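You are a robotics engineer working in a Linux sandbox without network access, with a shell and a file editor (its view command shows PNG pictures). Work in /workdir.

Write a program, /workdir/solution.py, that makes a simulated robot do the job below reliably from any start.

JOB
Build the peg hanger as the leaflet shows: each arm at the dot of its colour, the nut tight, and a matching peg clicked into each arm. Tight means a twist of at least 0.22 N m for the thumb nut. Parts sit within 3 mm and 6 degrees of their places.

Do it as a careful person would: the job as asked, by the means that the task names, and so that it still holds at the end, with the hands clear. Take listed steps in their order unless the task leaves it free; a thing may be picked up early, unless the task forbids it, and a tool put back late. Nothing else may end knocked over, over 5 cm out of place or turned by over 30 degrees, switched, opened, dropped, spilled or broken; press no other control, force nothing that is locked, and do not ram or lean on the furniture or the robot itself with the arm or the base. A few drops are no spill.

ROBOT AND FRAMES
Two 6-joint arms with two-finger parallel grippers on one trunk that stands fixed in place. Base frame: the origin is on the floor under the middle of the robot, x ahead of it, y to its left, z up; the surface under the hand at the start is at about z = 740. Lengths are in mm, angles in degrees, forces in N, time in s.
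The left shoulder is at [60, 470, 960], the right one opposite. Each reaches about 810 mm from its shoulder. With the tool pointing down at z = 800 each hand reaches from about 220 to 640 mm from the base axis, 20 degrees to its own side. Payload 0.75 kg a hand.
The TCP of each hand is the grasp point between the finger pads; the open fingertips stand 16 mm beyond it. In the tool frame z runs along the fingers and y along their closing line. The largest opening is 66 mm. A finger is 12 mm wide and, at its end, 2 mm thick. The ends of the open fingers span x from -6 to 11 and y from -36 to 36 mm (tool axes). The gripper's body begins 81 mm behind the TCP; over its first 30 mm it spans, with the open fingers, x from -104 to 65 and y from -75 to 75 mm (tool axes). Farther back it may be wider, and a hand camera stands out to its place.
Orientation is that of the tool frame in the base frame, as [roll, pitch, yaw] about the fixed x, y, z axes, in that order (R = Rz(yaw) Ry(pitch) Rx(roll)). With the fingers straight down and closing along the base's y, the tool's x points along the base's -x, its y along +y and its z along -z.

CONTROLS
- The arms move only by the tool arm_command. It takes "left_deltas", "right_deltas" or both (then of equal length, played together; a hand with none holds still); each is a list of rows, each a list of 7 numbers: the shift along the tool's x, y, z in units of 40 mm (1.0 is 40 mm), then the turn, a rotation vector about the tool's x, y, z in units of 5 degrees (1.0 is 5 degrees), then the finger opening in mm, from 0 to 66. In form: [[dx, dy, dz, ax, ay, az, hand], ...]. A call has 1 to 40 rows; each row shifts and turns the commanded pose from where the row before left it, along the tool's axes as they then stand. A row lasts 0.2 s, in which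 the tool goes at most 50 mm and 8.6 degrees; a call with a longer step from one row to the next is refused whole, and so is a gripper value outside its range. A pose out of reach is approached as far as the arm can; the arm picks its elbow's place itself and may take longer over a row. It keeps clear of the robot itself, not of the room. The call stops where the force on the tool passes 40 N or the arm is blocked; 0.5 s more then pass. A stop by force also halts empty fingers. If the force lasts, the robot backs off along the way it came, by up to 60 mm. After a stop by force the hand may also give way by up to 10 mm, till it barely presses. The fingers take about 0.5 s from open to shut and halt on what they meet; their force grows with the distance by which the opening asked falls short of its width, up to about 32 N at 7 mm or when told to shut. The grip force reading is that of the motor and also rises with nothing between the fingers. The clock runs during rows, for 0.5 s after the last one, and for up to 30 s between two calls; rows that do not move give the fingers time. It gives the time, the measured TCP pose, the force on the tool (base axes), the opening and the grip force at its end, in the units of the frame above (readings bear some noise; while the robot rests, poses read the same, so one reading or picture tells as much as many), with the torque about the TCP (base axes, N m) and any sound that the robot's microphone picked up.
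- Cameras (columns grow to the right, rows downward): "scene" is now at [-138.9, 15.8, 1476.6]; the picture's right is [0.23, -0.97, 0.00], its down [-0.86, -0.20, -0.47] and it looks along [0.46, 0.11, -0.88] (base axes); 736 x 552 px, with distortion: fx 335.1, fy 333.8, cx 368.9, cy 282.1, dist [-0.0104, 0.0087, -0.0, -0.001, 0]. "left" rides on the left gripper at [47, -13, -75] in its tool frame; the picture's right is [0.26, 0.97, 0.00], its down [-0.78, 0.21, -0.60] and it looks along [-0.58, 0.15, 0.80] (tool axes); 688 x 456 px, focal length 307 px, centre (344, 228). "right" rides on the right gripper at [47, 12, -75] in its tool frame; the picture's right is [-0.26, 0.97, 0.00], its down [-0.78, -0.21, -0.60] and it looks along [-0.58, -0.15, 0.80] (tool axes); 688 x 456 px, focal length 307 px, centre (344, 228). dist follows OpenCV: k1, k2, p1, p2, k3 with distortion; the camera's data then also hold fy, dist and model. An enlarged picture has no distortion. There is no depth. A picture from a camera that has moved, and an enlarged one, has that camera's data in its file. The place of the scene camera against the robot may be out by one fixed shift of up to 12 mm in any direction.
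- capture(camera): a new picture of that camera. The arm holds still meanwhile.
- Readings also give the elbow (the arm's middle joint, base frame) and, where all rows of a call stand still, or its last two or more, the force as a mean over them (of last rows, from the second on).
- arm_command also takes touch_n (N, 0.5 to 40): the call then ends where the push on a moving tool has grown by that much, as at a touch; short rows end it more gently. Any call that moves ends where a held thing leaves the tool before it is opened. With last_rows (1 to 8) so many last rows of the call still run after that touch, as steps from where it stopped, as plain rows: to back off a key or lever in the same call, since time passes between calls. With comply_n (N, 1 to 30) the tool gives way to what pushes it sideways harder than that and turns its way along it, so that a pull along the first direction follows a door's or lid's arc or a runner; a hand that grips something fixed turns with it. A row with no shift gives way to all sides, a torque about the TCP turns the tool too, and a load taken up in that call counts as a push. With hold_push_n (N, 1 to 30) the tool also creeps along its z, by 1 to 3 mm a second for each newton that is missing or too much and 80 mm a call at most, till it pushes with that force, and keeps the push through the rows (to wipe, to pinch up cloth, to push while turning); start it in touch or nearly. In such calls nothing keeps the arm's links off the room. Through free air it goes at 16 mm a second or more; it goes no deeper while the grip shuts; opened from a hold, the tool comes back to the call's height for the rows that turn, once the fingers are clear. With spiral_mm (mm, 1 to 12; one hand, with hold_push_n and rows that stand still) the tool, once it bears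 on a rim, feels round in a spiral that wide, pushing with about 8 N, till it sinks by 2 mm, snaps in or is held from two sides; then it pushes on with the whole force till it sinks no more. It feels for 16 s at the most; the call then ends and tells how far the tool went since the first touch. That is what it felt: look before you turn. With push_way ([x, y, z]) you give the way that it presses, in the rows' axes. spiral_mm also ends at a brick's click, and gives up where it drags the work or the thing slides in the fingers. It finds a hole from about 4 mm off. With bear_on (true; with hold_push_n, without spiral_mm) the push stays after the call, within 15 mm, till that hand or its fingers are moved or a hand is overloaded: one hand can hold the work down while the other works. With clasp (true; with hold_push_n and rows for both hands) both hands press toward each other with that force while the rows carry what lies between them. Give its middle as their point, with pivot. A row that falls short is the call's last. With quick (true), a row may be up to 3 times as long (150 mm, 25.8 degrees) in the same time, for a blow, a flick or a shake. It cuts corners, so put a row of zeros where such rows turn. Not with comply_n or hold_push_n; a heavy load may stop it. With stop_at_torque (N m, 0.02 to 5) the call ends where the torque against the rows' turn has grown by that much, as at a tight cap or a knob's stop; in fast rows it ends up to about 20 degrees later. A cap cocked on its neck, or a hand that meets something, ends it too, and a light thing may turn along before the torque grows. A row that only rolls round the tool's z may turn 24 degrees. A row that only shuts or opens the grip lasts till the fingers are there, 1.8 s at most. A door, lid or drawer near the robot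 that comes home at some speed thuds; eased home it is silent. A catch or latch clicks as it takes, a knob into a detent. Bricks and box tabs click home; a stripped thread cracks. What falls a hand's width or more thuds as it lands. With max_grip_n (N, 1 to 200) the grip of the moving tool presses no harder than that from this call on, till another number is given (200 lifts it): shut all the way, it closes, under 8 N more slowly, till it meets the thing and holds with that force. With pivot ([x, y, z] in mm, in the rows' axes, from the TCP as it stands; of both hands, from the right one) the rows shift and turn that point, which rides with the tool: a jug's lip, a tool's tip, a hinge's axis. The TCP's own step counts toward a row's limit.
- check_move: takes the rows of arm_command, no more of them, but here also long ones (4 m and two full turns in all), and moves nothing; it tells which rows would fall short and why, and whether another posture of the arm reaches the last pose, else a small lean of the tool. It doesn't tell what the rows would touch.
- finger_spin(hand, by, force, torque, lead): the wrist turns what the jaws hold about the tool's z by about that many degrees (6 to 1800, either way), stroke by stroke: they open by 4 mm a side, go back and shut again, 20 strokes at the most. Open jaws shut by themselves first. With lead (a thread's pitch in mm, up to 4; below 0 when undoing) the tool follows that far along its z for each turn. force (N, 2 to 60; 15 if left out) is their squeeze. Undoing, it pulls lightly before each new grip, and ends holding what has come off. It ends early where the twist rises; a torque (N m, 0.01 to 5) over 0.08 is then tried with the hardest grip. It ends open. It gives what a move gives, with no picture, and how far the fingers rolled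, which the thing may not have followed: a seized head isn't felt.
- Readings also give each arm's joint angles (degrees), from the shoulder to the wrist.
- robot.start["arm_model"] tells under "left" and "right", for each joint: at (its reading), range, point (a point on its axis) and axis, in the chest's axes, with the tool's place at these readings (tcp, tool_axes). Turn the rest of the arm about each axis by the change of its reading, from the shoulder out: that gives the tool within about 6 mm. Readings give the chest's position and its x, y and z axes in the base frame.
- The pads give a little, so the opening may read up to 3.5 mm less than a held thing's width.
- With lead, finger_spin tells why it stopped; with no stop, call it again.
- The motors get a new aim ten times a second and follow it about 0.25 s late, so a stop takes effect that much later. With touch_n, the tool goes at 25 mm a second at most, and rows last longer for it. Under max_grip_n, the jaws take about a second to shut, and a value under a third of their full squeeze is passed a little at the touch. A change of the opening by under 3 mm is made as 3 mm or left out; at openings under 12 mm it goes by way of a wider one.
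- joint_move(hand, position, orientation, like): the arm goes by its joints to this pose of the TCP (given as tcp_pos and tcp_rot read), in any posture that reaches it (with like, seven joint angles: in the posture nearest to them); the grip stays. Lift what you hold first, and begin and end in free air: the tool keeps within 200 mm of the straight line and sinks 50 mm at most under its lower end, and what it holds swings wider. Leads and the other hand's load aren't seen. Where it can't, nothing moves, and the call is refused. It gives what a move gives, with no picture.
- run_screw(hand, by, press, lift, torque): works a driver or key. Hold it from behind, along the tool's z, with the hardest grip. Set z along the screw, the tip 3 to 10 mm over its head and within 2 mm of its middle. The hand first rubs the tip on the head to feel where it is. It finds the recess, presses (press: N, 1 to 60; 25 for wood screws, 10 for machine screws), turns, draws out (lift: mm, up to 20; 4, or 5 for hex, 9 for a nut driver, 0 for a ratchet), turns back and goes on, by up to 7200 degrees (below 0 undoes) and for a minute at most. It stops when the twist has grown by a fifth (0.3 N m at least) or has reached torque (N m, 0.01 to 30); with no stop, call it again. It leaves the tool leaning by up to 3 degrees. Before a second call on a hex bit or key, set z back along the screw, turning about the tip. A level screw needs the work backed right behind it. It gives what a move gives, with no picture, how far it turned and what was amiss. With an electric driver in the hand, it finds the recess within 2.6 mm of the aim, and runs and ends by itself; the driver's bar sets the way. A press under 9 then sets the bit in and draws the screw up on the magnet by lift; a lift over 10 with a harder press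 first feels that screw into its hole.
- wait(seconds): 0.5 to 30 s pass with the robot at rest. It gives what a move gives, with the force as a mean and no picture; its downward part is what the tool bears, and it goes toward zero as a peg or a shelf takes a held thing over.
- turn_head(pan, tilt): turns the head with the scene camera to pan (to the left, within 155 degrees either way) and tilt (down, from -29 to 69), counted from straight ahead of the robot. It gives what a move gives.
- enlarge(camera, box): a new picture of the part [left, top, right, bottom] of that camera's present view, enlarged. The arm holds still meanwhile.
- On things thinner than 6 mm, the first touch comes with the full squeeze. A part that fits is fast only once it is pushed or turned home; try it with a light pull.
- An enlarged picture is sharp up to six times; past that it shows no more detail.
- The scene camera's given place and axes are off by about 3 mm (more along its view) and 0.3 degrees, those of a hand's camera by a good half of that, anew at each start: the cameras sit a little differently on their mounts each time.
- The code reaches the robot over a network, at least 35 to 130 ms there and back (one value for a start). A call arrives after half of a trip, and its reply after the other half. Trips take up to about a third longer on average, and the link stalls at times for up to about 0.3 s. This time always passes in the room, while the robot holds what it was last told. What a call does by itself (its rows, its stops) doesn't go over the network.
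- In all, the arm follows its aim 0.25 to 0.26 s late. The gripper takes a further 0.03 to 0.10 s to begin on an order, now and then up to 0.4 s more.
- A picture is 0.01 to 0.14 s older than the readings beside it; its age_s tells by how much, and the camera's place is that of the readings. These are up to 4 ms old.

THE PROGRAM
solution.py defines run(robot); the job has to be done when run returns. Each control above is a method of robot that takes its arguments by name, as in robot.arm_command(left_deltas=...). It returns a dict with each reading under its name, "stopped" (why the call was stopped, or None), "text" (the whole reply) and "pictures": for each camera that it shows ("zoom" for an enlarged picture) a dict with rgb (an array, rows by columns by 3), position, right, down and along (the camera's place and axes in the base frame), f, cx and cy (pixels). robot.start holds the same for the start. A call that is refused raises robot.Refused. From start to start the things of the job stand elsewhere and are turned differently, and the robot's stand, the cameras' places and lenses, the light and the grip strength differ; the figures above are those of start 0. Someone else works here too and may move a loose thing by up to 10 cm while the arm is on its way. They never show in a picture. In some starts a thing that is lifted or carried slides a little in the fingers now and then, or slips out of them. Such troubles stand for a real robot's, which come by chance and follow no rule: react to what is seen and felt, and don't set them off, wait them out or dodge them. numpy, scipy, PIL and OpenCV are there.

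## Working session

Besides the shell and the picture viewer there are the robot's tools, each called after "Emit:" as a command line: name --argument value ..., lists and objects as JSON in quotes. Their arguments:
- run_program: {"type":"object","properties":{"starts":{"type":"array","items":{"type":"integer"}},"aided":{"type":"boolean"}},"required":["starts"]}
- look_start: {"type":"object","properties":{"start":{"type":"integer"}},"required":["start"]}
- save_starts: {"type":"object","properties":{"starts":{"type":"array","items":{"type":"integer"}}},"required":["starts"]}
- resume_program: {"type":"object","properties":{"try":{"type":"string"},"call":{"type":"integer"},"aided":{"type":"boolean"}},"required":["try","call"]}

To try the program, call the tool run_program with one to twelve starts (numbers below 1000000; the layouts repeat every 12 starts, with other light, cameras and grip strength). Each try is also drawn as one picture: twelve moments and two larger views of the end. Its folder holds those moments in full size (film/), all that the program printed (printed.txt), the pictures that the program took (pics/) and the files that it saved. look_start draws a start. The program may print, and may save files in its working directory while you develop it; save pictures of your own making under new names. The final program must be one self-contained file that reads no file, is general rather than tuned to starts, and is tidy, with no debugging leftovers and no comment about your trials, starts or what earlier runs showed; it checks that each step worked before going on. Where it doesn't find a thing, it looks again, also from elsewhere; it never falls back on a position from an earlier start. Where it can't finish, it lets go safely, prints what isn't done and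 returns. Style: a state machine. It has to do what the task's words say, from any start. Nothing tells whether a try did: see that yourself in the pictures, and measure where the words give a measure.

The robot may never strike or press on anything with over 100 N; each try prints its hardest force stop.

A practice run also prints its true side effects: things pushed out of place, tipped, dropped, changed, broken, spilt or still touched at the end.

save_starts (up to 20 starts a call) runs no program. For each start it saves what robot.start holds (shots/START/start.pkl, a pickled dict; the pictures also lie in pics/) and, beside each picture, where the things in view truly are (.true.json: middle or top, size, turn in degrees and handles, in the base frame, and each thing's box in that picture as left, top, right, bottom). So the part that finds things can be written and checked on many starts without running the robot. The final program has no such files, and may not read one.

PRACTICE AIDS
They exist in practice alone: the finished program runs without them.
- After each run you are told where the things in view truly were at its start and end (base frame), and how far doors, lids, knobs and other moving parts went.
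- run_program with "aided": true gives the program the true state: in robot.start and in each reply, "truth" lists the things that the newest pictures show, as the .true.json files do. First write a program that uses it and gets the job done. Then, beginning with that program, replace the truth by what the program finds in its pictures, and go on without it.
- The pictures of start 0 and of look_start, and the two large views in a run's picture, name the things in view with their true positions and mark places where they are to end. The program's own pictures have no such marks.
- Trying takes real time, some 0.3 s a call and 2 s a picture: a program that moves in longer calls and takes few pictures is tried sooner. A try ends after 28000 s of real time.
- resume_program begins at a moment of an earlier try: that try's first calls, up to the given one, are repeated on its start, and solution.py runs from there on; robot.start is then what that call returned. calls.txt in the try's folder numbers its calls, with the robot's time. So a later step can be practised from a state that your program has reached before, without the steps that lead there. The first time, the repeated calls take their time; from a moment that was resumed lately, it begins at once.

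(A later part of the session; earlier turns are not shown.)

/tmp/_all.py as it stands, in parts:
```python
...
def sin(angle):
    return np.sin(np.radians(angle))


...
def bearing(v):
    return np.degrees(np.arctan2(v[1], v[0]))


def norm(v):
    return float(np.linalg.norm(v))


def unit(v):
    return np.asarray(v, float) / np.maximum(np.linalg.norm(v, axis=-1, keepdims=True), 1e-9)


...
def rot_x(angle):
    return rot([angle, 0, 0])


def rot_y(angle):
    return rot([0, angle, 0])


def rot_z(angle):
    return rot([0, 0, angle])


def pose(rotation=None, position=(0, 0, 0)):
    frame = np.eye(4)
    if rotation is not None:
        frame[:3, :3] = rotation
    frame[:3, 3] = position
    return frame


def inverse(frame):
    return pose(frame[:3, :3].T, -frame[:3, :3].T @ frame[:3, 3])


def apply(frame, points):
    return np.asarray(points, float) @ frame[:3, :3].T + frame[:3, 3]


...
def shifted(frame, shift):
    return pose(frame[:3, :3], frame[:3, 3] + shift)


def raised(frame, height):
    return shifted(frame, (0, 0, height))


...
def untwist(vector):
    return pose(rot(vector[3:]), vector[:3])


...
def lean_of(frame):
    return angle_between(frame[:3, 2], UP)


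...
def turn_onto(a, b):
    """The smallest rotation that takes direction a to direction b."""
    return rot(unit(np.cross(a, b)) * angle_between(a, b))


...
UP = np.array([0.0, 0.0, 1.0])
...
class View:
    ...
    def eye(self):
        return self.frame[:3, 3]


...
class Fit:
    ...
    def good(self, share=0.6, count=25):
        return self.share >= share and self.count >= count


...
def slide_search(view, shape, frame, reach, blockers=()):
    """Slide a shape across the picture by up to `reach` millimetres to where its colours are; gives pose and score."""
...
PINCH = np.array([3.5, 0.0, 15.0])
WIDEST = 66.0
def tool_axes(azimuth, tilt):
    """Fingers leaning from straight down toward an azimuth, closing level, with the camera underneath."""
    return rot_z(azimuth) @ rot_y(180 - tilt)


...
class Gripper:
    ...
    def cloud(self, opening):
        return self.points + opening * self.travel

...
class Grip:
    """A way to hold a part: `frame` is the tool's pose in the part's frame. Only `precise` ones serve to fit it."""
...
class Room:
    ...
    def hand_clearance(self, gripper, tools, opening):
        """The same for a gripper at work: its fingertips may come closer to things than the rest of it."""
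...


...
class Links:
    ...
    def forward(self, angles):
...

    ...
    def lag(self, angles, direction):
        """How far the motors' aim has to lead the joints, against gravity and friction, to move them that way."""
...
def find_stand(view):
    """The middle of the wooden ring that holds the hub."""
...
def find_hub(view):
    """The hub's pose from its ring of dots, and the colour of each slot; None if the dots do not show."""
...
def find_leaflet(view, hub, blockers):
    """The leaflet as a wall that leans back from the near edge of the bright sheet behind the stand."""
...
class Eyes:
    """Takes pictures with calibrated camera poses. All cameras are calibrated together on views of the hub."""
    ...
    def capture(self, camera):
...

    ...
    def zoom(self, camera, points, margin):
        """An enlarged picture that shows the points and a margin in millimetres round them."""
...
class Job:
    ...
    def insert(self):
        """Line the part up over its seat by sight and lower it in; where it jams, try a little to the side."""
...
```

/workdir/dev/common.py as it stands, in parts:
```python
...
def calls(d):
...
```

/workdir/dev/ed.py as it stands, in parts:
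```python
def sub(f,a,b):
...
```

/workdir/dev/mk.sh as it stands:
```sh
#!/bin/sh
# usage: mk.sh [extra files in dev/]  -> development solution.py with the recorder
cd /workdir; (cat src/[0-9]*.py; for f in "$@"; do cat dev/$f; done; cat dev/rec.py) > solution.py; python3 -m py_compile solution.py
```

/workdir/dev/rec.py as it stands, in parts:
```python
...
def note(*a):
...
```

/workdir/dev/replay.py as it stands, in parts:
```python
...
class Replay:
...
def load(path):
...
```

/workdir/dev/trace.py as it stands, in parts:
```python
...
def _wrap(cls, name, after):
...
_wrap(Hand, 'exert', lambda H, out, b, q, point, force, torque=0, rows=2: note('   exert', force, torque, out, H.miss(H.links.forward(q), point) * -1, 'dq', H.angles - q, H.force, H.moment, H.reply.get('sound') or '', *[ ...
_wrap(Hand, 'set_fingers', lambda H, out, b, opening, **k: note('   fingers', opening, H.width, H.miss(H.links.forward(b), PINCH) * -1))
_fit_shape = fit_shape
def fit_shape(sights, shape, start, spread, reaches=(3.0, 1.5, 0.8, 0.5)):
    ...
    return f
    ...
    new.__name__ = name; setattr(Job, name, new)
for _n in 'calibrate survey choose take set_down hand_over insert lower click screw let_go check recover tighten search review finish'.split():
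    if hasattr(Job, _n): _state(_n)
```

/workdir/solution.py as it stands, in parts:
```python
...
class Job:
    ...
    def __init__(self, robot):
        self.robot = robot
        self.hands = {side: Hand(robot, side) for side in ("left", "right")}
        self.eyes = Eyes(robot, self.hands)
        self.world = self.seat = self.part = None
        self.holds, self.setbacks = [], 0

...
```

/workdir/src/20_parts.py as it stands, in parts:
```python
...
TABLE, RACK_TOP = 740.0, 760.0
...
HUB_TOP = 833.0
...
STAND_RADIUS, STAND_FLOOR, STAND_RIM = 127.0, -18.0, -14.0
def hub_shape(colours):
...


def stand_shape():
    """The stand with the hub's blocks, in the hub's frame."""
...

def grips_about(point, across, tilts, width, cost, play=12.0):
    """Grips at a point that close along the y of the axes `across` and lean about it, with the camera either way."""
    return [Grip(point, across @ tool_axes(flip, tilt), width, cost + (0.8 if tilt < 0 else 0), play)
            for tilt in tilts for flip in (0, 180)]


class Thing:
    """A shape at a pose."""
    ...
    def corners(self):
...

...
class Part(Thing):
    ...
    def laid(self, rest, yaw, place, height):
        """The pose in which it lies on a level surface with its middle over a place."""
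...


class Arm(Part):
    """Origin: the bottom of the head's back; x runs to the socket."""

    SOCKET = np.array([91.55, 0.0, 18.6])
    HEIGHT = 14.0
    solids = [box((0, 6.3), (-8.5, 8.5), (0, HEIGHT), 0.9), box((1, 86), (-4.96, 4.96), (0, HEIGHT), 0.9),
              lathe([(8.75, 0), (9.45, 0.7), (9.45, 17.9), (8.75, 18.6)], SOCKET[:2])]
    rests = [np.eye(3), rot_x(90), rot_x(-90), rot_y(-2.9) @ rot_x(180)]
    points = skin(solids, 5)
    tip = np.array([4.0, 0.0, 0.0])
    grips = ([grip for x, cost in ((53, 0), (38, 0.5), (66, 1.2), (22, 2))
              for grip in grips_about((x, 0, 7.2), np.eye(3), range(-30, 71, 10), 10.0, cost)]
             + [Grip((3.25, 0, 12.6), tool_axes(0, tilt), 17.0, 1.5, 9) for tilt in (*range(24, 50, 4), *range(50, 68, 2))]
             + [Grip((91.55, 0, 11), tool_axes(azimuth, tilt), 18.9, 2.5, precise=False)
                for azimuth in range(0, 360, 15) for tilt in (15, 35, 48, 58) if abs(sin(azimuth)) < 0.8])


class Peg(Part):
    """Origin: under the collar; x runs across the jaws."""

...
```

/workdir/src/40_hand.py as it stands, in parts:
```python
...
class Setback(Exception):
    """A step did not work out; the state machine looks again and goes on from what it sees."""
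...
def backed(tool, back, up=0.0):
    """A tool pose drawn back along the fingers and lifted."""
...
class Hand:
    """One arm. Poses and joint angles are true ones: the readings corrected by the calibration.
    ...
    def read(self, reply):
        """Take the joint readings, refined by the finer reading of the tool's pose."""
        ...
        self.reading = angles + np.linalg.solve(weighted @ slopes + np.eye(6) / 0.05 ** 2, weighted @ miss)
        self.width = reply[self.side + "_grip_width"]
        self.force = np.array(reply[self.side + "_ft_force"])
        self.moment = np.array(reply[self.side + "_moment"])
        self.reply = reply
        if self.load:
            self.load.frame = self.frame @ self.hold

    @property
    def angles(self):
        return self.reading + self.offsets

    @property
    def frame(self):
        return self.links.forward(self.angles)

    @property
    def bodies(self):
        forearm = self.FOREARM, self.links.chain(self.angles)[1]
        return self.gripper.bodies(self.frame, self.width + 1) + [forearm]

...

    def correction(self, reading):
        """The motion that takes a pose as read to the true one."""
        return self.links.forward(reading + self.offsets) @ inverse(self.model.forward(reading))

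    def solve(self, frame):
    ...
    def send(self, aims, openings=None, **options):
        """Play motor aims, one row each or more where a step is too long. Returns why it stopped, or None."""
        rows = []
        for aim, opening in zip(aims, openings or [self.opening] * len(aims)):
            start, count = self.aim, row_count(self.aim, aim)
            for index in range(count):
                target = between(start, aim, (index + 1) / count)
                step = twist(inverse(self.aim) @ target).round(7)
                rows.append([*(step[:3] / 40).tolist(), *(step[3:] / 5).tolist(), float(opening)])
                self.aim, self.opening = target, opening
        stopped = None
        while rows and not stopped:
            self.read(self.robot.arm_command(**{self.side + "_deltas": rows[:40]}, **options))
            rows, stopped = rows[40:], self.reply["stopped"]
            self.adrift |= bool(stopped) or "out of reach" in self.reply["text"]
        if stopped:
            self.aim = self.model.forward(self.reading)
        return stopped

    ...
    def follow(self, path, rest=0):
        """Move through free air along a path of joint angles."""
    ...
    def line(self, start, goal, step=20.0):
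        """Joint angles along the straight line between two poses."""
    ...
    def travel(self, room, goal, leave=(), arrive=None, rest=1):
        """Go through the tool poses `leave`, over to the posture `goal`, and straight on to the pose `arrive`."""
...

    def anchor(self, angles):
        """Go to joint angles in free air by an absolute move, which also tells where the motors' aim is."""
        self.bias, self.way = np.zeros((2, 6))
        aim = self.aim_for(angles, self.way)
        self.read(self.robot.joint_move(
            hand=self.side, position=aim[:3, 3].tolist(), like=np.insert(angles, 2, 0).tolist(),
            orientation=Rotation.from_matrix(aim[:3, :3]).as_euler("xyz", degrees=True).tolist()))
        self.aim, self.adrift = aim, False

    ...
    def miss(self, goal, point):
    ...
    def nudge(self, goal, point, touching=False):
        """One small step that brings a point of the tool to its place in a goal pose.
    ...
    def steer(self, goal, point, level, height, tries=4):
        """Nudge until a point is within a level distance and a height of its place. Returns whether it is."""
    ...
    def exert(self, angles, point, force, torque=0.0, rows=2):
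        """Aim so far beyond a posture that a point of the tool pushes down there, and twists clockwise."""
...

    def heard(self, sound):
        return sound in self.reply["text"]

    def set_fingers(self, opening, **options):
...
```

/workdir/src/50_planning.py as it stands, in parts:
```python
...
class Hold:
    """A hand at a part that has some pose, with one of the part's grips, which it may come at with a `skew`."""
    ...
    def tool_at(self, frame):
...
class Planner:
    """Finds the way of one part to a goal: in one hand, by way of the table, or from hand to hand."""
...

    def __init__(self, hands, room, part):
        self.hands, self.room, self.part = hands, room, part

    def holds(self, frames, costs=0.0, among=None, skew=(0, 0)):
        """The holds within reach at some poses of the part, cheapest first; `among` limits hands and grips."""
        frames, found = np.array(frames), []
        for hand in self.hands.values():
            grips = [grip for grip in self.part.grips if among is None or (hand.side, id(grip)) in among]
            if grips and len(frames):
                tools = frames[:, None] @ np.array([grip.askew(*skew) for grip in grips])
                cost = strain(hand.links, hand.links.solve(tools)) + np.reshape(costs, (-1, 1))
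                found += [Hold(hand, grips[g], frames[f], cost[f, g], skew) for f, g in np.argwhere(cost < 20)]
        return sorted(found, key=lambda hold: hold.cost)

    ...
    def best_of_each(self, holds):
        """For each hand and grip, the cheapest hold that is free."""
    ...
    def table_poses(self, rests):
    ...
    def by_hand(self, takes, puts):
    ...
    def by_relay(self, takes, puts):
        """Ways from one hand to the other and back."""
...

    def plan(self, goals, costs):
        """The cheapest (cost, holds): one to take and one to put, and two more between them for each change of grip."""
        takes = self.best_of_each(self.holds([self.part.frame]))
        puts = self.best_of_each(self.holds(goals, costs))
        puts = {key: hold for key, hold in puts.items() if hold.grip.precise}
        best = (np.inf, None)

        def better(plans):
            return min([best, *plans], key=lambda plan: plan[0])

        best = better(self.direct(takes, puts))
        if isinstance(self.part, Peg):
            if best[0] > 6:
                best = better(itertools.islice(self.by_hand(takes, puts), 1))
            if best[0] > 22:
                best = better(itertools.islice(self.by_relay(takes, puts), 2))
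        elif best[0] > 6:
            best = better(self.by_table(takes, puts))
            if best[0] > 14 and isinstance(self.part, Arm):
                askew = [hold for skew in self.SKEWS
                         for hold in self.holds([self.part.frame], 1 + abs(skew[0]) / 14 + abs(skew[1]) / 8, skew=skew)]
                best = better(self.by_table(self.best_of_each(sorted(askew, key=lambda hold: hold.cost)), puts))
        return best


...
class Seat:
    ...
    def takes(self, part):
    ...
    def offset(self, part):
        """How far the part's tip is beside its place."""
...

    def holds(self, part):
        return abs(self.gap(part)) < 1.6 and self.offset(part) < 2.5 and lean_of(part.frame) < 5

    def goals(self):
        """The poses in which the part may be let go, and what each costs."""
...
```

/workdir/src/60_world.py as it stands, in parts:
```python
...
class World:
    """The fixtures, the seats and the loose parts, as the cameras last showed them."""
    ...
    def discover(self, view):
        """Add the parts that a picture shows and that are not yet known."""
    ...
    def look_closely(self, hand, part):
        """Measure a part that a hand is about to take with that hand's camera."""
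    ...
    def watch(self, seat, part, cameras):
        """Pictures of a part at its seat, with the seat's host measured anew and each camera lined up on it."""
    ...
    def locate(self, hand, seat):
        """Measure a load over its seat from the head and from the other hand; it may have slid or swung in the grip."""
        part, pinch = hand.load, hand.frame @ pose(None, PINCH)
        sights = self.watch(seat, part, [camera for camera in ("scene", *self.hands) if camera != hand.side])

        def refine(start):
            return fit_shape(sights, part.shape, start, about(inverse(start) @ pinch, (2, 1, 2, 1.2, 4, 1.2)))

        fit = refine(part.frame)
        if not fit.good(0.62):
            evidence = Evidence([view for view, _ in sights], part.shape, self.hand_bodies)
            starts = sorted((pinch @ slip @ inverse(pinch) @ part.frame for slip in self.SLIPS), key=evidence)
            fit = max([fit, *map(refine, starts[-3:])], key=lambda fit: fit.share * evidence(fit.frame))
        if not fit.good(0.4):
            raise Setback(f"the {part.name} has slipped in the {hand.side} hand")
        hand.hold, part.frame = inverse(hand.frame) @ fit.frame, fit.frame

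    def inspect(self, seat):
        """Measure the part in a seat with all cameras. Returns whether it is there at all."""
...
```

```bash
cd /workdir; cat > dev/a5.py <<'EOF'
import sys; sys.path.insert(0,'/workdir/dev')
import pickle,glob,numpy as np
exec(''.join(open(f).read() for f in sorted(glob.glob('/workdir/src/[0-4]*.py'))))
np.set_printoptions(precision=2,suppress=True,linewidth=200)
C=pickle.load(open(glob.glob('/workdir/runs/'+sys.argv[1]+'*')[0]+'/calls.pkl','rb'))
side=sys.argv[2]
class R: start=C[0][2]
H=Hand(R,side)
for i,(n,k,r) in enumerate(C):
    if isinstance(r,str) or side+'_tcp_pos' not in r: continue
    q0=H.reading; H.read(r)
    if n=='joint_move' and k['hand']==side:
        H.aim=pose(Rotation.from_euler('xyz',k['orientation'],degrees=True).as_matrix(),k['position'])
    elif n=='arm_command' and side+'_deltas' in k:
        for row in k[side+'_deltas']: H.aim=H.aim@untwist(np.r_[np.array(row[:3])*40,np.array(row[3:6])*5])
        if r['stopped']: H.aim=H.model.forward(H.reading)
    else: continue
    if int(sys.argv[3])<=i<=int(sys.argv[4]):
        print(i,n[:5],'S' if r['stopped'] else ' ','dq',H.reading-q0,'gap',H.model.solve(H.aim)-H.reading,'lag-',H.links.lag(H.reading,-1)[1:3],'+',H.links.lag(H.reading,1)[1:3])
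EOF
python3 dev/a5.py 017 right 76 116
```

```text
77 arm_c   dq [ 0.33  1.63 -1.29 -1.98 -0.02  0.38] gap [ 0.23  0.2  -0.64 -0.48  0.21 -0.97] lag- [-3.24 -0.55] + [-0.74  0.35]
78 arm_c   dq [-0.02  0.91 -1.13  0.02  0.06 -0.47] gap [-0.01 -0.02  0.   -0.75 -0.42 -0.55] lag- [-3.25 -0.55] + [-0.74  0.35]
79 arm_c   dq [-0.15  0.04 -0.03 -0.23 -0.04  0.38] gap [ 0.1   0.02  0.04 -0.54  0.41 -0.58] lag- [-3.26 -0.55] + [-0.74  0.35]
80 arm_c   dq [ 0.18  0.19  0.08 -0.31  0.    0.52] gap [ 0.34  0.43 -0.01 -0.25  0.49 -0.96] lag- [-3.26 -0.55] + [-0.74  0.35]
81 arm_c S dq [-0.02  0.61  1.09 -0.99 -1.08  1.39] gap [ 0. -0.  0.  0. -0.  0.] lag- [-3.26 -0.55] + [-0.74  0.35]
82 arm_c   dq [ 0.02 -3.11 -1.2   1.58  2.17 -2.5 ] gap [-0.02 -2.11 -0.26 -0.01 -0.06 -0.09] lag- [-3.23 -0.55] + [-0.73  0.35]
83 joint   dq [-0.01 -0.06  0.26 -0.25 -0.06  0.4 ] gap [-0.01 -0.8  -0.07  0.09 -0.23 -0.34] lag- [-3.23 -0.55] + [-0.73  0.35]
84 arm_c   dq [ 0.21  0.63  2.25 -0.11 -1.44  0.94] gap [ 0.15 -0.53  0.28 -0.34 -0.22  0.16] lag- [-3.23 -0.55] + [-0.73  0.35]
85 arm_c   dq [ 0.09  0.18  0.67 -0.34 -0.52  0.48] gap [ 0.14 -0.18 -0.32 -0.46  0.17  0.05] lag- [-3.23 -0.55] + [-0.73  0.35]
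86 arm_c   dq [ 0.03  0.24  0.13 -0.68 -0.08  0.38] gap [-0.21 -0.34 -0.45 -0.19  0.1  -0.06] lag- [-3.23 -0.55] + [-0.73  0.35]
87 arm_c   dq [-0.05  0.13 -0.17 -0.02  0.03 -0.19] gap [-0.21 -0.1  -0.28 -0.24 -0.45  0.59] lag- [-3.23 -0.55] + [-0.73  0.35]
88 arm_c S dq [-0.11  0.03  3.36 -4.98 -3.86  5.99] gap [ 0. -0.  0.  0. -0.  0.] lag- [-3.21 -0.55] + [-0.72  0.35]
89 arm_c   dq [-0.02 -3.5  -0.91  1.98  1.83 -2.7 ] gap [ 0.02 -1.99 -0.36  0.01  0.19 -0.35] lag- [-3.19 -0.55] + [-0.71  0.35]
90 joint   dq [ 0.01 -0.04 -0.    0.2   0.07 -0.38] gap [ 0.01 -0.71  0.1  -0.34 -0.1   0.18] lag- [-3.19 -0.55] + [-0.71  0.35]
91 arm_c   dq [ 0.04  3.83 -4.87  4.21  3.35 -4.11] gap [ 0.09 -0.32 -0.99  0.03  0.17 -0.52] lag- [-3.24 -0.55] + [-0.74  0.35]
92 arm_c   dq [ 0.1   0.99 -0.9   0.    0.09 -0.19] gap [ 0.12 -0.59 -0.32 -0.62 -0.6   0.01] lag- [-3.26 -0.55] + [-0.74  0.35]
93 arm_c   dq [-0.01  0.01 -0.03 -0.11 -0.   -0.4 ] gap [ 0.12 -0.56 -0.29 -0.61  0.1  -0.03] lag- [-3.26 -0.55] + [-0.74  0.35]
94 arm_c   dq [ 0.01  0.3   0.04 -0.48 -0.18  0.71] gap [ 0.1  -0.24 -0.36 -0.31 -0.21  0.22] lag- [-3.26 -0.55] + [-0.75  0.35]
95 arm_c S dq [-0.43 -1.77  5.66 -3.86 -4.84  3.31] gap [ 0.  0. -0.  0.  0. -0.] lag- [-3.22 -0.55] + [-0.73  0.35]
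96 arm_c   dq [-0.04 -3.18 -0.99  1.56  1.61 -2.22] gap [ 0.04 -1.8  -0.22  0.04  0.1  -0.21] lag- [-3.19 -0.55] + [-0.71  0.35]
97 joint   dq [ 0.02 -0.03  0.12  0.2   0.14  0.11] gap [ 0.01 -0.53  0.1  -0.31 -0.27 -0.18] lag- [-3.19 -0.55] + [-0.71  0.35]
98 arm_c   dq [ 0.13  2.8  -2.    2.4   2.49 -1.18] gap [-0.03 -0.58 -0.6  -0.15 -0.19  0.01] lag- [-3.23 -0.55] + [-0.73  0.35]
99 arm_c   dq [-0.    0.46 -0.01 -0.53 -0.47  0.77] gap [-0.19 -0.52 -0.59 -0.37 -0.63 -0.  ] lag- [-3.23 -0.55] + [-0.73  0.35]
100 arm_c   dq [-0.15  0.43 -0.03 -0.08 -1.06  0.11] gap [-0.08 -0.3  -0.56 -0.49  0.13  0.07] lag- [-3.24 -0.55] + [-0.73  0.35]
101 arm_c S dq [ 0.37 -0.06  3.56 -5.59 -2.98  6.19] gap [ 0.  0. -0.  0.  0. -0.] lag- [-3.22 -0.55] + [-0.73  0.35]
102 arm_c   dq [-0.02 -3.55 -0.82  1.9   2.   -2.91] gap [ 0.02 -1.96 -0.44  0.09  0.03 -0.15] lag- [-3.19 -0.55] + [-0.71  0.35]
103 joint   dq [ 0.01 -0.07 -0.07  0.21  0.14 -0.09] gap [ 0.01 -0.65  0.08 -0.27 -0.33  0.09] lag- [-3.19 -0.55] + [-0.71  0.35]
104 arm_c   dq [-0.06  3.72 -4.61  4.6   2.76 -5.  ] gap [-0.06 -0.06 -1.51 -0.01  0.57 -0.13] lag- [-3.25 -0.55] + [-0.74  0.35]
105 arm_c   dq [-0.21  0.98 -0.77 -0.39  0.28  0.61] gap [ 0.01 -0.1  -1.42 -0.3   0.39  0.01] lag- [-3.26 -0.55] + [-0.74  0.35]
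106 arm_c   dq [ 0.39  0.51 -0.94 -0.04  0.13 -0.61] gap [ 0.08 -0.59 -0.49 -0.27 -0.27  0.14] lag- [-3.27 -0.55] + [-0.75  0.35]
107 arm_c   dq [-0.38  0.13  0.17  0.3   0.06  0.88] gap [-0.04 -0.22 -0.66 -0.1   0.36 -0.09] lag- [-3.27 -0.55] + [-0.75  0.35]
108 arm_c S dq [-0.01 -0.77  3.39 -2.08 -1.88  3.31] gap [-0.  0.  0. -0. -0.  0.] lag- [-3.24 -0.55] + [-0.74  0.35]
109 arm_c   dq [ 0.02 -3.28 -0.79  1.5   2.   -2.3 ] gap [-0.02 -1.84 -0.6   0.02 -0.01 -0.19] lag- [-3.22 -0.55] + [-0.73  0.35]
110 joint   dq [-0.    0.21 -0.11  0.21  0.19 -0.27] gap [-0.02 -0.8  -0.04 -0.34 -0.42  0.23] lag- [-3.22 -0.55] + [-0.73  0.35]
111 arm_c   dq [ 0.18  1.29  1.43 -0.4  -1.66 -0.1 ] gap [ 0.04 -0.86  0.47 -0.19 -0.21 -0.07] lag- [-3.23 -0.55] + [-0.73  0.35]
112 arm_c   dq [ 0.    0.12  0.13 -0.01 -0.09  0.08] gap [ 0.04 -0.76  0.56 -0.47 -0.21  0.38] lag- [-3.23 -0.55] + [-0.73  0.35]
113 arm_c   dq [-0.02  0.01  0.09 -0.1  -0.01  0.1 ] gap [ 0.06 -0.67  0.57 -0.66 -0.23  0.53] lag- [-3.23 -0.55] + [-0.73  0.35]
114 arm_c   dq [ 0.01  0.06  0.95 -0.72 -0.72  1.01] gap [ 0.05 -0.14 -0.21 -0.43  0.01  0.21] lag- [-3.22 -0.55] + [-0.73  0.35]
115 arm_c   dq [-0.   -1.15 -0.4   1.32  1.14 -1.82] gap [ 0.   -3.39 -0.79 -0.17  0.29 -0.02] lag- [-3.21 -0.55] + [-0.72  0.35]
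```

```bash
cd /workdir; cat > /tmp/p1.py <<'EOF'
import sys; sys.path.insert(0,'/workdir/dev')
from ed import sub
sub('40_hand.py','''            self.aim = self.model.forward(self.reading)
        return stopped''','''            self.aim = self.model.forward(self.reading + 0.6 * self.links.lag(self.angles, 0))
        return stopped''')
sub('40_hand.py','''    def heard(self, sound):''','''    def feel(self, force):
        """Press the load on a rim and feel round for the hole."""
        self.send([self.aim] * 2, hold_push_n=force, spiral_mm=4, push_way=(-UP @ self.aim[:3, :3]).tolist())
        self.adrift = True

    def heard(self, sound):''')
sub('40_hand.py','''    def correction(self, reading):''','''    @property
    def gripping(self):
        return self.load is not None and self.opening == 0 and self.width > 4

    def correction(self, reading):''')
sub('40_hand.py','''    def anchor(self, angles):''','''    def reachable(self, frames):
        return [frame for frame in frames if self.links.room(self.links.solve(frame)) > -6]

    def anchor(self, angles):''')

sub('20_parts.py','''                for azimuth in range(0, 360, 15) for tilt in (15, 35, 48, 58) if abs(sin(azimuth)) < 0.8])
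''','''                for azimuth in range(0, 360, 15) for tilt in (15, 35, 48, 58) if abs(sin(azimuth)) < 0.8]
             + [Grip((x, 0, 7), rot_x(roll) @ tool_axes(flip, tilt), width, 1, precise=False)
                for roll, width in ((90, HEIGHT), (-90, HEIGHT), (180, 10.0))
                for x in (28, 66) for flip in (0, 180) for tilt in range(-30, 61, 15)])
''')
sub('20_parts.py','''    rests = [np.eye(3), rot_x(90), rot_x(-90), rot_y(-2.9) @ rot_x(180)]
''','''    rests = [np.eye(3), rot_x(90), rot_x(-90), rot_y(-2.9) @ rot_x(180)]
    airs = [rot_x(roll) for roll in (45, -45, 90, -90)]
''')
sub('20_parts.py','''def grips_about(point, across, tilts, width, cost, play=12.0):
    """Grips at a point that close along the y of the axes `across` and lean about it, with the camera either way."""
    return [Grip(point, across @ tool_axes(flip, tilt), width, cost + (0.8 if tilt < 0 else 0), play)
            for tilt in tilts for flip in (0, 180)]


''','')
sub('20_parts.py','''    grips = ([grip for x, cost in ((53, 0), (38, 0.5), (66, 1.2), (22, 2))
              for grip in grips_about((x, 0, 7.2), np.eye(3), range(-30, 71, 10), 10.0, cost)]
''','''    grips = ([Grip((x, 0, 7.2), tool_axes(flip, tilt), 10.0, cost + 0.8 * (tilt < 0))
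              for x, cost in ((53, 0), (38, 0.5), (66, 1.2), (22, 2)) for tilt in range(-30, 71, 10) for flip in (0, 180)]
''')

sub('50_planning.py','''    def __init__(self, hands, room, part):
        self.hands, self.room, self.part = hands, room, part
''','''    def __init__(self, hands, room, part, failed=()):
        self.hands, self.room, self.part, self.failed = hands, room, part, failed
''')
sub('50_planning.py','''            grips = [grip for grip in self.part.grips if among is None or (hand.side, id(grip)) in among]
''','''            grips = self.part.grips if among is None else [hold.grip for hold in among.values() if hold.hand is hand]
''')
sub('50_planning.py','''np.reshape(costs, (-1, 1))
''','''np.reshape(costs, (-1, 1))
                cost += [2 * self.failed.count((hand.side, id(grip))) for grip in grips]
''')
sub('50_planning.py','''    def plan(self, goals, costs):''','''    def aside(self, hand):
        """The hold in which a hand lays its load down on a free part of the table, however it grips it."""
        hold = Hold(hand, Grip(apply(inverse(hand.hold), PINCH), hand.hold[:3, :3].T, hand.width + 1.3, 0), None, 0)
        for drop in (0, 8, 20, 40):
            for rest in self.part.rests[isinstance(self.part, Peg):]:
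                frames = [raised(frame, drop) for frame in self.table_poses([rest])]
                for best in self.best_of_each(self.holds(frames, among={hold.key: hold})).values():
                    return best
        raise Setback(f"there is no place to put the {self.part.name} down")

    def plan(self, goals, costs):''')
sub('50_planning.py','''                best = better(itertools.islice(self.by_relay(takes, puts), 2))
''','''                best = better(itertools.islice(self.by_relay(takes, puts), 2))
        elif lean_of(self.part.frame) > 45:
            upright_again = self.best_of_each(self.holds(self.table_poses(self.part.rests[:1])))
            best = better(itertools.islice(self.by_hand(takes, upright_again), 1))
''')
sub('60_world.py','''        sights = self.watch(seat, part, [camera for camera in ("scene", *self.hands) if camera != hand.side])
''','''        if not hand.gripping:
            raise Setback(f"the {part.name} has fallen")
        sights = self.watch(seat, part, [camera for camera in ("scene", *self.hands) if camera != hand.side])
''')
EOF
python3 /tmp/p1.py
cat > src/70_job.py <<'EOF'


# ---------------------------------------------------------------- the state machine

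class Job:
    """Each state is a method that does one step, checks it and returns the next state.

    find_fixtures -> calibrate -> survey -> choose (-> search) -> take (-> set_down | hand_over) -> insert
    -> lower | screw -> tighten | click -> let_go -> check -> choose ... -> review -> finish.
    Any setback leads to recover, and from there to survey.
    """

    PATIENCE = 8

    def __init__(self, robot):
        self.robot = robot
        self.hands = {side: Hand(robot, side) for side in ("left", "right")}
        self.eyes = Eyes(robot, self.hands)
        self.world = self.seat = self.part = None
        self.holds, self.leave, self.failed = [], [], []
        self.setbacks, self.searched = 0, False

    def run(self, state):
        while state:
            try:
                state = state()
            except (Setback, self.robot.Refused) as setback:
                print("Setback:", setback)
                self.setbacks += 1
                self.failed += [hold.key for hold in self.holds[:2]]
                state = self.recover if self.setbacks < self.PATIENCE and self.world else self.finish

    # ------------------------------------------------------------ looking round

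    def find_fixtures(self):
        for hand in self.hands.values():
            hand.anchor(hand.parking)
        for pan, tilt in ((0, 48), (0, 44), (6, 52), (-6, 52)):
            self.robot.turn_head(pan=pan, tilt=tilt)
            whole = self.eyes.capture("scene")
            view = self.eyes.zoom("scene", find_stand(whole)[None], 50)
            found = find_hub(view)
            if found:
                hub, colours = found
                fit = fit_shape([(view, [])], hub_shape(colours), hub, (15, 15, 15, 3, 3, 5))
                hub = self.eyes.calibrate(view, fit, fit.frame)
                self.world = World(self.eyes, self.hands, hub, colours, find_leaflet(whole, hub, [(stand_shape(), hub)]))
                return self.calibrate
        return self.finish

    def calibrate(self):
        """Look at the hub with each hand's camera from several postures, to learn where the hands truly are."""
        hub, room = self.world.hub, self.world.room()
        for hand in self.hands.values():
            for index, angles in enumerate([*self.viewpoints(hand), hand.parking]):
                hand.travel(room, angles, rest=2)
                view = self.eyes.zoom(hand.side, hub.frame[None, :3, 3], 72 if index == 0 else 43)
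                start = slide_search(view, hub.shape, hub.frame, 50 if index == 0 else 22)[0]
                fit = fit_shape([(view, [])], hub.shape, start, (15, 15, 15, 4, 4, 4))
                if fit.good(0.75):
                    hub.frame = self.world.stand.frame = self.eyes.calibrate(view, fit, hub.frame)
        return self.survey

    def viewpoints(self, hand):
        """Postures from which a hand's camera sees the hub, with the wrist turned in different ways."""
        middle = self.world.hub.frame[:3, 3]
        sight = self.eyes.seat(hand.side)[:3, 3], unit([-0.33, -0.08 * hand.links.sign, 0.94])
        for swing, least_tilt, spin, distance in ((0, 28, 0, 300), (28, 42, 0, 180), (15, 40, 60, 190),
                                                  (-15, 40, -60, 190), (-28, 42, 0, 170)):
            for tilt in range(least_tilt, least_tilt + 25, 3):
                axes = tool_axes(bearing(middle - hand.links.shoulder) + swing, tilt) @ rot_z(spin)
                place = middle - axes @ (sight[0] + distance * sight[1])
                angles = hand.links.solve(pose(axes, np.maximum(place, (0, -1000, HUB_TOP + 65))))
                if hand.links.room(angles) > 2:
                    yield angles
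                    break

    def survey(self):
        self.world.survey(1)
        self.world.survey(-1)
        return self.choose

    def search(self):
        """Look over the table again, from elsewhere, with the hands' cameras."""
        self.searched = True
        for hand in self.hands.values():
            for swing, reach in ((-10, 300), (22, 520), (42, 520), (55, 260)):
                azimuth = swing * hand.links.sign
                place = hand.links.shoulder + rot_z(azimuth) @ (reach, 0, 45)
                hand.travel(self.world.room(), hand.solve(pose(tool_axes(azimuth, 10), place)), rest=2)
                self.world.discover(self.eyes.capture(hand.side))
            hand.travel(self.world.room(), hand.parking)
        return self.survey

    def choose(self):
        """Pick a seat of the leaflet's present step, a part for it and the way to bring it there."""
        world = self.world
        empty = [seat for seat in world.seats if not seat.done]
        if not empty:
            return self.review
        for self.seat in [seat for seat in empty if seat.step == empty[0].step]:
            plans = [(*Planner(self.hands, world.room(part), part, self.failed).plan(*self.seat.goals()), part)
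                     for part in world.loose if self.seat.takes(part)]
            _, holds, self.part = min(plans, key=lambda plan: plan[0], default=(0, None, None))
            if holds:
                self.holds = holds
                return self.take
        print(f"No {self.seat.name} is in sight and within reach.")
        return self.finish if self.searched else self.search

    # ------------------------------------------------------------ taking and regripping

    def standoff(self, hold):
        """A pose near a hold from which the hand's camera sees the part."""
        room, hand = self.world.room(), hold.hand
        for back, up in ((28, 22), (14, 32), (0, 45), (24, 45), (10, 60), (0, 80)):
            tool = backed(hold.tool, back, up)
            clearance = room.clearance(apply(tool, hand.gripper.cloud(hand.opening)), 2)
            if clearance > -3 and hand.links.room(hand.links.solve(tool)) > -2:
                break
        return tool

    def take(self):
        hold, part = self.holds[0], self.part
        hand = hold.hand
        hand.opening = min(hold.opening + 8, WIDEST)
        standoff = self.standoff(hold)
        hand.travel(self.world.room(), hand.solve(raised(standoff, 15)), arrive=standoff)
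        self.world.look_closely(hand, part)
        tool = hold.tool_at(part.frame)
        above = raised(tool, max(24, part.corners[:, 2].max() - tool[2, 3] + 20))
        hand.opening = hold.opening
        hand.follow(hand.line(hand.frame, above) + hand.line(above, raised(tool, 10), 8))
        hand.nudge(raised(tool, 4), PINCH)
        hand.steer(tool, PINCH, 1.0, 0.8)
        self.grasp(hand, hold.grip)
        return self.onward(self.way_out(hand))

    def grasp(self, hand, grip):
        """Shut the fingers on the part, which they centre and square between them."""
        part = self.part
        hand.set_fingers(0)
        if not -4.5 < hand.width - grip.width < 2:
            raise Setback(f"the {hand.side} hand missed the {part.name}")
        for other in self.hands.values():
            other.load = None
        hold = inverse(hand.frame) @ part.frame
        axes = turn_onto(hold[:3, :3] @ grip.frame[:3, 1], (0, 1, 0)) @ hold[:3, :3]
        hand.load, hand.hold = part, pose(axes, apply(hold, grip.point) * (1, 0, 1) - axes @ grip.point)
        part.frame = hand.frame @ hand.hold

    def way_out(self, hand):
        """Tool poses that lift a load, drawing it out from under the stand's rim first if need be."""
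        outward = (hand.load.corners - self.world.stand.frame[:3, 3]) * [1, 1, 0]
        nearest = outward[np.linalg.norm(outward, axis=1).argmin()]
        under = hand.load.middle[2] < TABLE + 25 and norm(nearest) < STAND_RADIUS + 16
        shift = unit(nearest) * (STAND_RADIUS + 18 - norm(nearest)) * under
        steps = [(0, 5), (0, 12), (0, 26), (1, 26), (1, 45), (1, 80)][:6 if isinstance(hand.load, Peg) else 5]
        return hand.reachable([shifted(hand.frame, shift * share + height * UP) for share, height in steps])

    def onward(self, leave):
        """The state that brings the held part to the next hold, leaving by some tool poses."""
        self.leave = leave
        if self.holds[1].frame[2, 3] < HUB_TOP + STAND_FLOOR:
            return self.set_down
        return self.insert if len(self.holds) == 2 else self.hand_over

    def carry(self, hand, frame):
        """Bring the load to a pose, from above."""
        tool = frame @ inverse(hand.hold)
        hand.travel(self.world.room(), hand.solve(raised(tool, 20)), self.leave, tool)

    def release(self, hand, opening):
        hand.set_fingers(opening)
        hand.load = None

    def withdraw(self, hand):
        """Draw an empty hand clear and park it: back from a part in the air, else upward."""
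        room = self.world.room()
        if hand.frame[2, 3] > HUB_TOP + 100:
            frames = [backed(hand.frame, back) for back in (8, 20, 50)]
        else:
            frames = [raised(hand.frame, height) for height in (6, 15, 45, 70)]
            if room.clearance(apply(frames[2], hand.gripper.cloud(hand.opening)), 2) > 0:
                frames.pop()
        hand.travel(room, hand.parking, hand.reachable(frames))

    def lay(self, hold):
        hand, part = hold.hand, hold.hand.load
        self.carry(hand, raised(hold.frame, 22))
        tool = hold.frame @ inverse(hand.hold)
        hand.follow(hand.line(hand.frame, raised(tool, 5), 8))
        hand.nudge(raised(tool, -2), PINCH, touching=True)
        self.release(hand, hold.grip.opening)
        part.frame = part.laid(hold.frame[:3, :3], 0, part.middle, TABLE)

    def set_down(self):
        """Lay the part on the table, to take it again with another grip."""
        hand = self.holds[1].hand
        self.lay(self.holds[1])
        self.holds = self.holds[2:]
        if self.holds and self.holds[0].hand is hand:
            hand.follow(hand.line(hand.frame, raised(hand.frame, 45)))
        else:
            self.withdraw(hand)
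        return self.take if self.holds else self.survey

    def hand_over(self):
        """Pass the part to the other hand in the air."""
        give, get = self.holds[1:3]
        giver, taker, part, room = give.hand, get.hand, self.part, self.world.room()
        giver.travel(room, giver.solve(give.frame @ inverse(giver.hold)), self.leave, rest=2)
        taker.opening = get.opening
        tool = get.tool_at(part.frame)
        taker.travel(room, taker.solve(backed(tool, 60)), arrive=backed(tool, 35))
        self.world.look_closely(taker, part)
        giver.hold, tool = inverse(giver.frame) @ part.frame, get.tool_at(part.frame)
        taker.follow(taker.line(taker.frame, backed(tool, 18)) + taker.line(backed(tool, 18), backed(tool, 3), 6))
        taker.steer(tool, PINCH, 0.8, 0.8)
        self.grasp(taker, get.grip)
        self.release(giver, give.opening)
        self.withdraw(giver)
        self.holds = self.holds[2:]
        return self.onward([])

    # ------------------------------------------------------------ putting parts in

    def at_height(self, height):
        """The tool pose that holds the part in line with its seat, this high above its place."""
        hold = self.holds[1]
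        frame = self.seat.frame @ pose(self.attitude, height * UP)
        return frame @ inverse(hold.hand.hold)

    def insert(self):
        """Line the part up over its seat by sight and lower it in; where it lands on the rim, feel for the hole."""
        hold, seat, part, room = self.holds[1], self.seat, self.part, self.world.room()
        hand, goal = hold.hand, inverse(seat.frame) @ hold.frame
        self.attitude, self.rest = goal[:3, :3], goal[2, 3]
        self.carry(hand, seat.frame @ pose(self.attitude, (seat.entry + 16) * UP))
        for _ in range(4):
            self.world.locate(hand, seat)
            if room.hand_clearance(hand.gripper, self.at_height(self.rest), hand.width)[0] < -6:
                raise Setback(f"the {part.name} sits too askew in the {hand.side} hand")
            hand.follow(hand.line(hand.frame, self.at_height(seat.entry + 8), 6))
            hand.nudge(self.at_height(seat.entry + 5), hand.tip)
            self.world.locate(hand, seat)
            hand.steer(self.at_height(seat.entry + 2), hand.tip, 0.6, 1.0, 3)
            hand.nudge(self.at_height(seat.entry - 5), hand.tip, touching=True)
            if not seat.bites(part):
                hand.feel(2)
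            if seat.bites(part):
                self.world.locate(hand, seat)
            if seat.bites(part) and seat.offset(part) < 2.5:
                return {Peg: self.click, Nut: self.screw}.get(seat.kind, self.lower)
            hand.follow(hand.line(hand.frame, raised(hand.frame, seat.entry + 14 - seat.gap(part)), 6))
        raise Setback(f"the {part.name} does not go in")

    def lower(self):
        hand = self.holds[1].hand
        for _ in range(5):
            gap = self.seat.gap(self.part)
            if gap > self.rest + 1.5:
                hand.nudge(self.at_height(max(gap - 10, self.rest - 2)), hand.tip, touching=True)
        return self.let_go

    def click(self):
        """Push a peg straight down, harder and harder, until it clicks."""
        hand = self.holds[1].hand
        for force in (4, 9, 14, 19, 24, 29, 34):
            hand.exert(hand.solve(self.at_height(self.seat.gap(self.part) - 1)), hand.tip, force)
            if hand.heard("click"):
                break
        hand.exert(hand.angles, hand.tip, 0)
        return self.let_go

    def screw(self):
        return None

    def let_go(self):
        hold = self.holds[1]
        self.release(hold.hand, hold.opening)
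        self.world.loose.remove(self.part)
        self.seat.part = self.part
        self.withdraw(hold.hand)
        return self.check

    def check(self):
        self.verify(self.seat)
        self.holds, self.failed, self.setbacks, self.searched = [], [], 0, False
        return self.choose

    def verify(self, seat):
        seen = self.world.inspect(seat)
        seat.done = seen and seat.holds(seat.part)
        if not seat.done:
            self.world.loose += [seat.part] * seen
            seat.part = None
            raise Setback(f"the {seat.name} is not home")

    def review(self):
        return self.finish

    # ------------------------------------------------------------ getting out of trouble

    def clear_hands(self):
        """Open the empty hands, put down what is still held, and park both."""
        for hand in sorted(self.hands.values(), key=lambda hand: hand.gripping):
            if hand.gripping:
                self.leave = self.way_out(hand)
                self.lay(Planner(self.hands, self.world.room(), hand.load).aside(hand))
            elif hand.opening == 0:
                if hand.load in self.world.loose:
                    self.world.loose.remove(hand.load)
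                self.release(hand, min(hand.width + 12, WIDEST))
            if np.abs(hand.angles - hand.parking).max() > 5:
                self.withdraw(hand)

    def recover(self):
        self.holds = []
        self.clear_hands()
        for seat in self.world.seats:
            if seat.part and not seat.done:
                self.verify(seat)
        return self.survey

    def finish(self):
        if self.world is None:
            print("Not done: the hub was not found, so nothing was built.")
            return None
        try:
            self.clear_hands()
        except (Setback, self.robot.Refused) as setback:
            print("Could not clear the hands:", setback)
        missing = [f"{seat.name} (step {seat.step})" for seat in self.world.seats if not seat.done]
        print("Not done: " + ", ".join(missing) if missing else "The peg hanger is built.")
        return None


def run(robot):
    job = Job(robot)
    job.run(job.find_fixtures)
EOF
cat > /tmp/p2.py <<'EOF'
import sys; sys.path.insert(0,'/workdir/dev')
from ed import sub
sub('50_planning.py','''    def holds(self, part):
        return abs(''','''    def bites(self, part):
        return self.gap(part) < self.entry - self.bite

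    def holds(self, part):
        return abs(''')
sub('70_job.py','''        self.world = self.seat = self.part = None
''','''        self.world = self.seat = self.part = self.attitude = self.rest = None
''')
sub('/workdir/dev/trace.py',"'calibrate survey","'find_fixtures calibrate survey")
sub('/workdir/dev/trace.py',"_wrap(Hand, 'set_fingers'","""_wrap(Hand, 'feel', lambda H, out, b, force: note('   feel', H.miss(H.links.forward(b), H.tip) * -1, str(H.reply['stopped'])[30:90], _sound(H)))
def _sound(H): return [l for l in H.reply['text'].split('\\n') if any(w in l for w in ('sound', 'click', 'reach', 'heard', 'thud', 'crack'))]
_wrap(Hand, 'set_fingers'""")
EOF
python3 /tmp/p2.py
cat > dev/t2.py <<'EOF'

def STOP(job, name):
    if name == 'choose':
        for s in job.world.seats:
            if job.world.hub.frame[1, 3] < -20:
                s.done |= s.kind is Arm
            else:
                s.done |= s.kind is Nut
    return name == 'insert' and job.seat.kind is Nut
EOF
sh dev/mk.sh trace.py t2.py; cat dev/v17.py; cat dev/replay.py
```

```text
import time
from common import *
from replay import Replay
def desc(h):
    T=h.tool; q=h.hand.links.solve(T)
    return '%s(%d,%d az%d t%d%s b%d w%d c%.1f)'%(h.hand.side[0].upper(),h.grip.point[0],h.grip.point[2],bearing(T[:3,2]),angle_between(T[:3,2],-UP),'^' if T[2,0]>0.01 else '',q[2]-11.2,q[4],h.cost)+(str(h.skew) if any(h.skew) else '')
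def layout(k):
    fn=f'/tmp/lay{k}.pkl'; d=f'/workdir/runs/010_start{k}'; C=calls(d); s=callview(C,4); v=callview(C,5); R=Replay(d)
    hands={x:Hand(R,x) for x in('left','right')}
    HUB,cols=find_hub(v); sh=hub_shape(cols); HUB=fit_shape([(v,[])],sh,HUB,[15,15,.1,.3,.3,5]).frame
    stand=(stand_shape(),HUB); leaf=find_leaflet(s,HUB,[stand])
    ground=lambda p: HUB_TOP+STAND_FLOOR if norm((p-HUB[:3,3])[:2])<105 else TABLE
    truth=[x for i in (6,7) for x in C[i][2]['truth']]; found=[]
    if os.path.exists(fn): found=[globals()[n](c,F) for n,c,F in pickle.load(open(fn,'rb'))]
    else:
        for i in (6,7):
            found+=find_parts(callview(C,i),ground,[stand,(sh,HUB)],[p.item for p in found]+[(Shape([lathe([(46,-18),(46,0)])]),HUB),leaf])
        pickle.dump([(type(p).__name__,p.colour,p.frame) for p in found],open(fn,'wb'))
    off=np.median([min((np.array(x['centre'])-p.middle for x in truth),key=norm) for p in found],0)*[1,1,0]
    HUB=upright(heading(HUB),HUB[:3,3]+off); stand=(stand[0],HUB)
    yaw=[x['yaw'] for x in truth if 'peg' in x['name']][0]
    for p in found:
        p.frame=shifted(p.frame,off)
        if isinstance(p,Peg): p.frame=upright(yaw,[*p.frame[:2,3],760])
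    return hands,Thing(sh,HUB),cols,[stand,(sh,HUB),leaf],found
if __name__=='__main__':
  for k in map(int,sys.argv[2:]):
    hands,hub,cols,fix,found=layout(k); worst=float(sys.argv[1])
    print('layout',k%12,hub.frame[:2,3].round(),len(found)); T=time.time()
    for seat in seats_on(hub,cols):
        t=time.time(); plans=[]
        for p in [p for p in found if type(p) is seat.kind and p.colour==seat.colour and not hasattr(p,'used')]:
            room=Room(fix+[o.item for o in found if o is not p])
            plans.append((*Planner(hands,room,p).plan(*seat.goals()),p))
        c,h,p=min(plans,key=lambda x:x[0]); p.used=1; at=p.middle[:2].round(); p.frame=seat.frame; seat.part=p
        if c>worst: print('  %-10s %4d %.1f %.1fs'%(p.name,heading(seat.frame),c,time.time()-t),at,' '.join(map(desc,h or [])), ('yaw%d'%wrap(heading(h[-1].frame)-heading(seat.frame))) if h and seat.kind is Peg else '')
    print('  time',round(time.time()-T))
from common import *
class Done(BaseException): pass
class Replay:
    class Refused(Exception): pass
    def __init__(s,d,stop=None):
        s.C=calls(d); s.start=unpack(s.C[0][2]); s.calls=[0]; s.t=0; s.stop=stop or len(s.C)
    def __getattr__(s,name):
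        def call(**kw):
            i=len(s.calls)
            if i>=s.stop: raise Done()
            n,k,rep=s.C[i]; s.calls.append(0)
            if n!=name: print('DIVERGED at',i,n,name); raise Done()
            if isinstance(rep,str): raise s.Refused(rep)
            s.t=rep.get('time_s',s.t); return unpack(rep)
        return call
def load(path):
    ns={'__name__':'solution'}; exec(compile(open(path).read(),path,'exec'),ns); return ns
```

```bash
cd /workdir; cat > dev/rp.py <<'EOF'
# usage: rp.py RUN : replay solution.py against a recorded try, to catch plain errors
from replay import *
ns=load('/workdir/solution.py')
try: ns['run'](Replay(glob.glob('/workdir/runs/'+sys.argv[1]+'*')[0]))
except Done: pass
EOF
sh dev/mk.sh trace.py; cd dev; python3 rp.py 015_start3 | cut -c1-150 | tail -8; cd ..; sh dev/mk.sh trace.py t2.py
```

```text
[52 85s]    follow 21 [-1.8   0.16  1.71  0.3   0.28  0.23] bias [ 0.    0.65 -0.82 -0.46  0.35  0.2 ]
[53 85s]    fit s hub 40 0.0 0 [0. 0. 0. 0. 0. 0.]
[54 85s]    fit l hub 40 0.07 7 [ 0.49  1.28  0.47 -0.   -0.   -0.01]
[54 85s]    fit s green 128 0.63 58 [ 8.37 -5.01 -5.61 -1.7   0.93  0.25]
[54 85s]    located tip [ 6.54 -4.87 26.13] turn [-1.4   1.2   0.49]
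Setback: the green arm sits too askew in the right hand
[54 85s] == recover
DIVERGED at 55 enlarge arm_command
```

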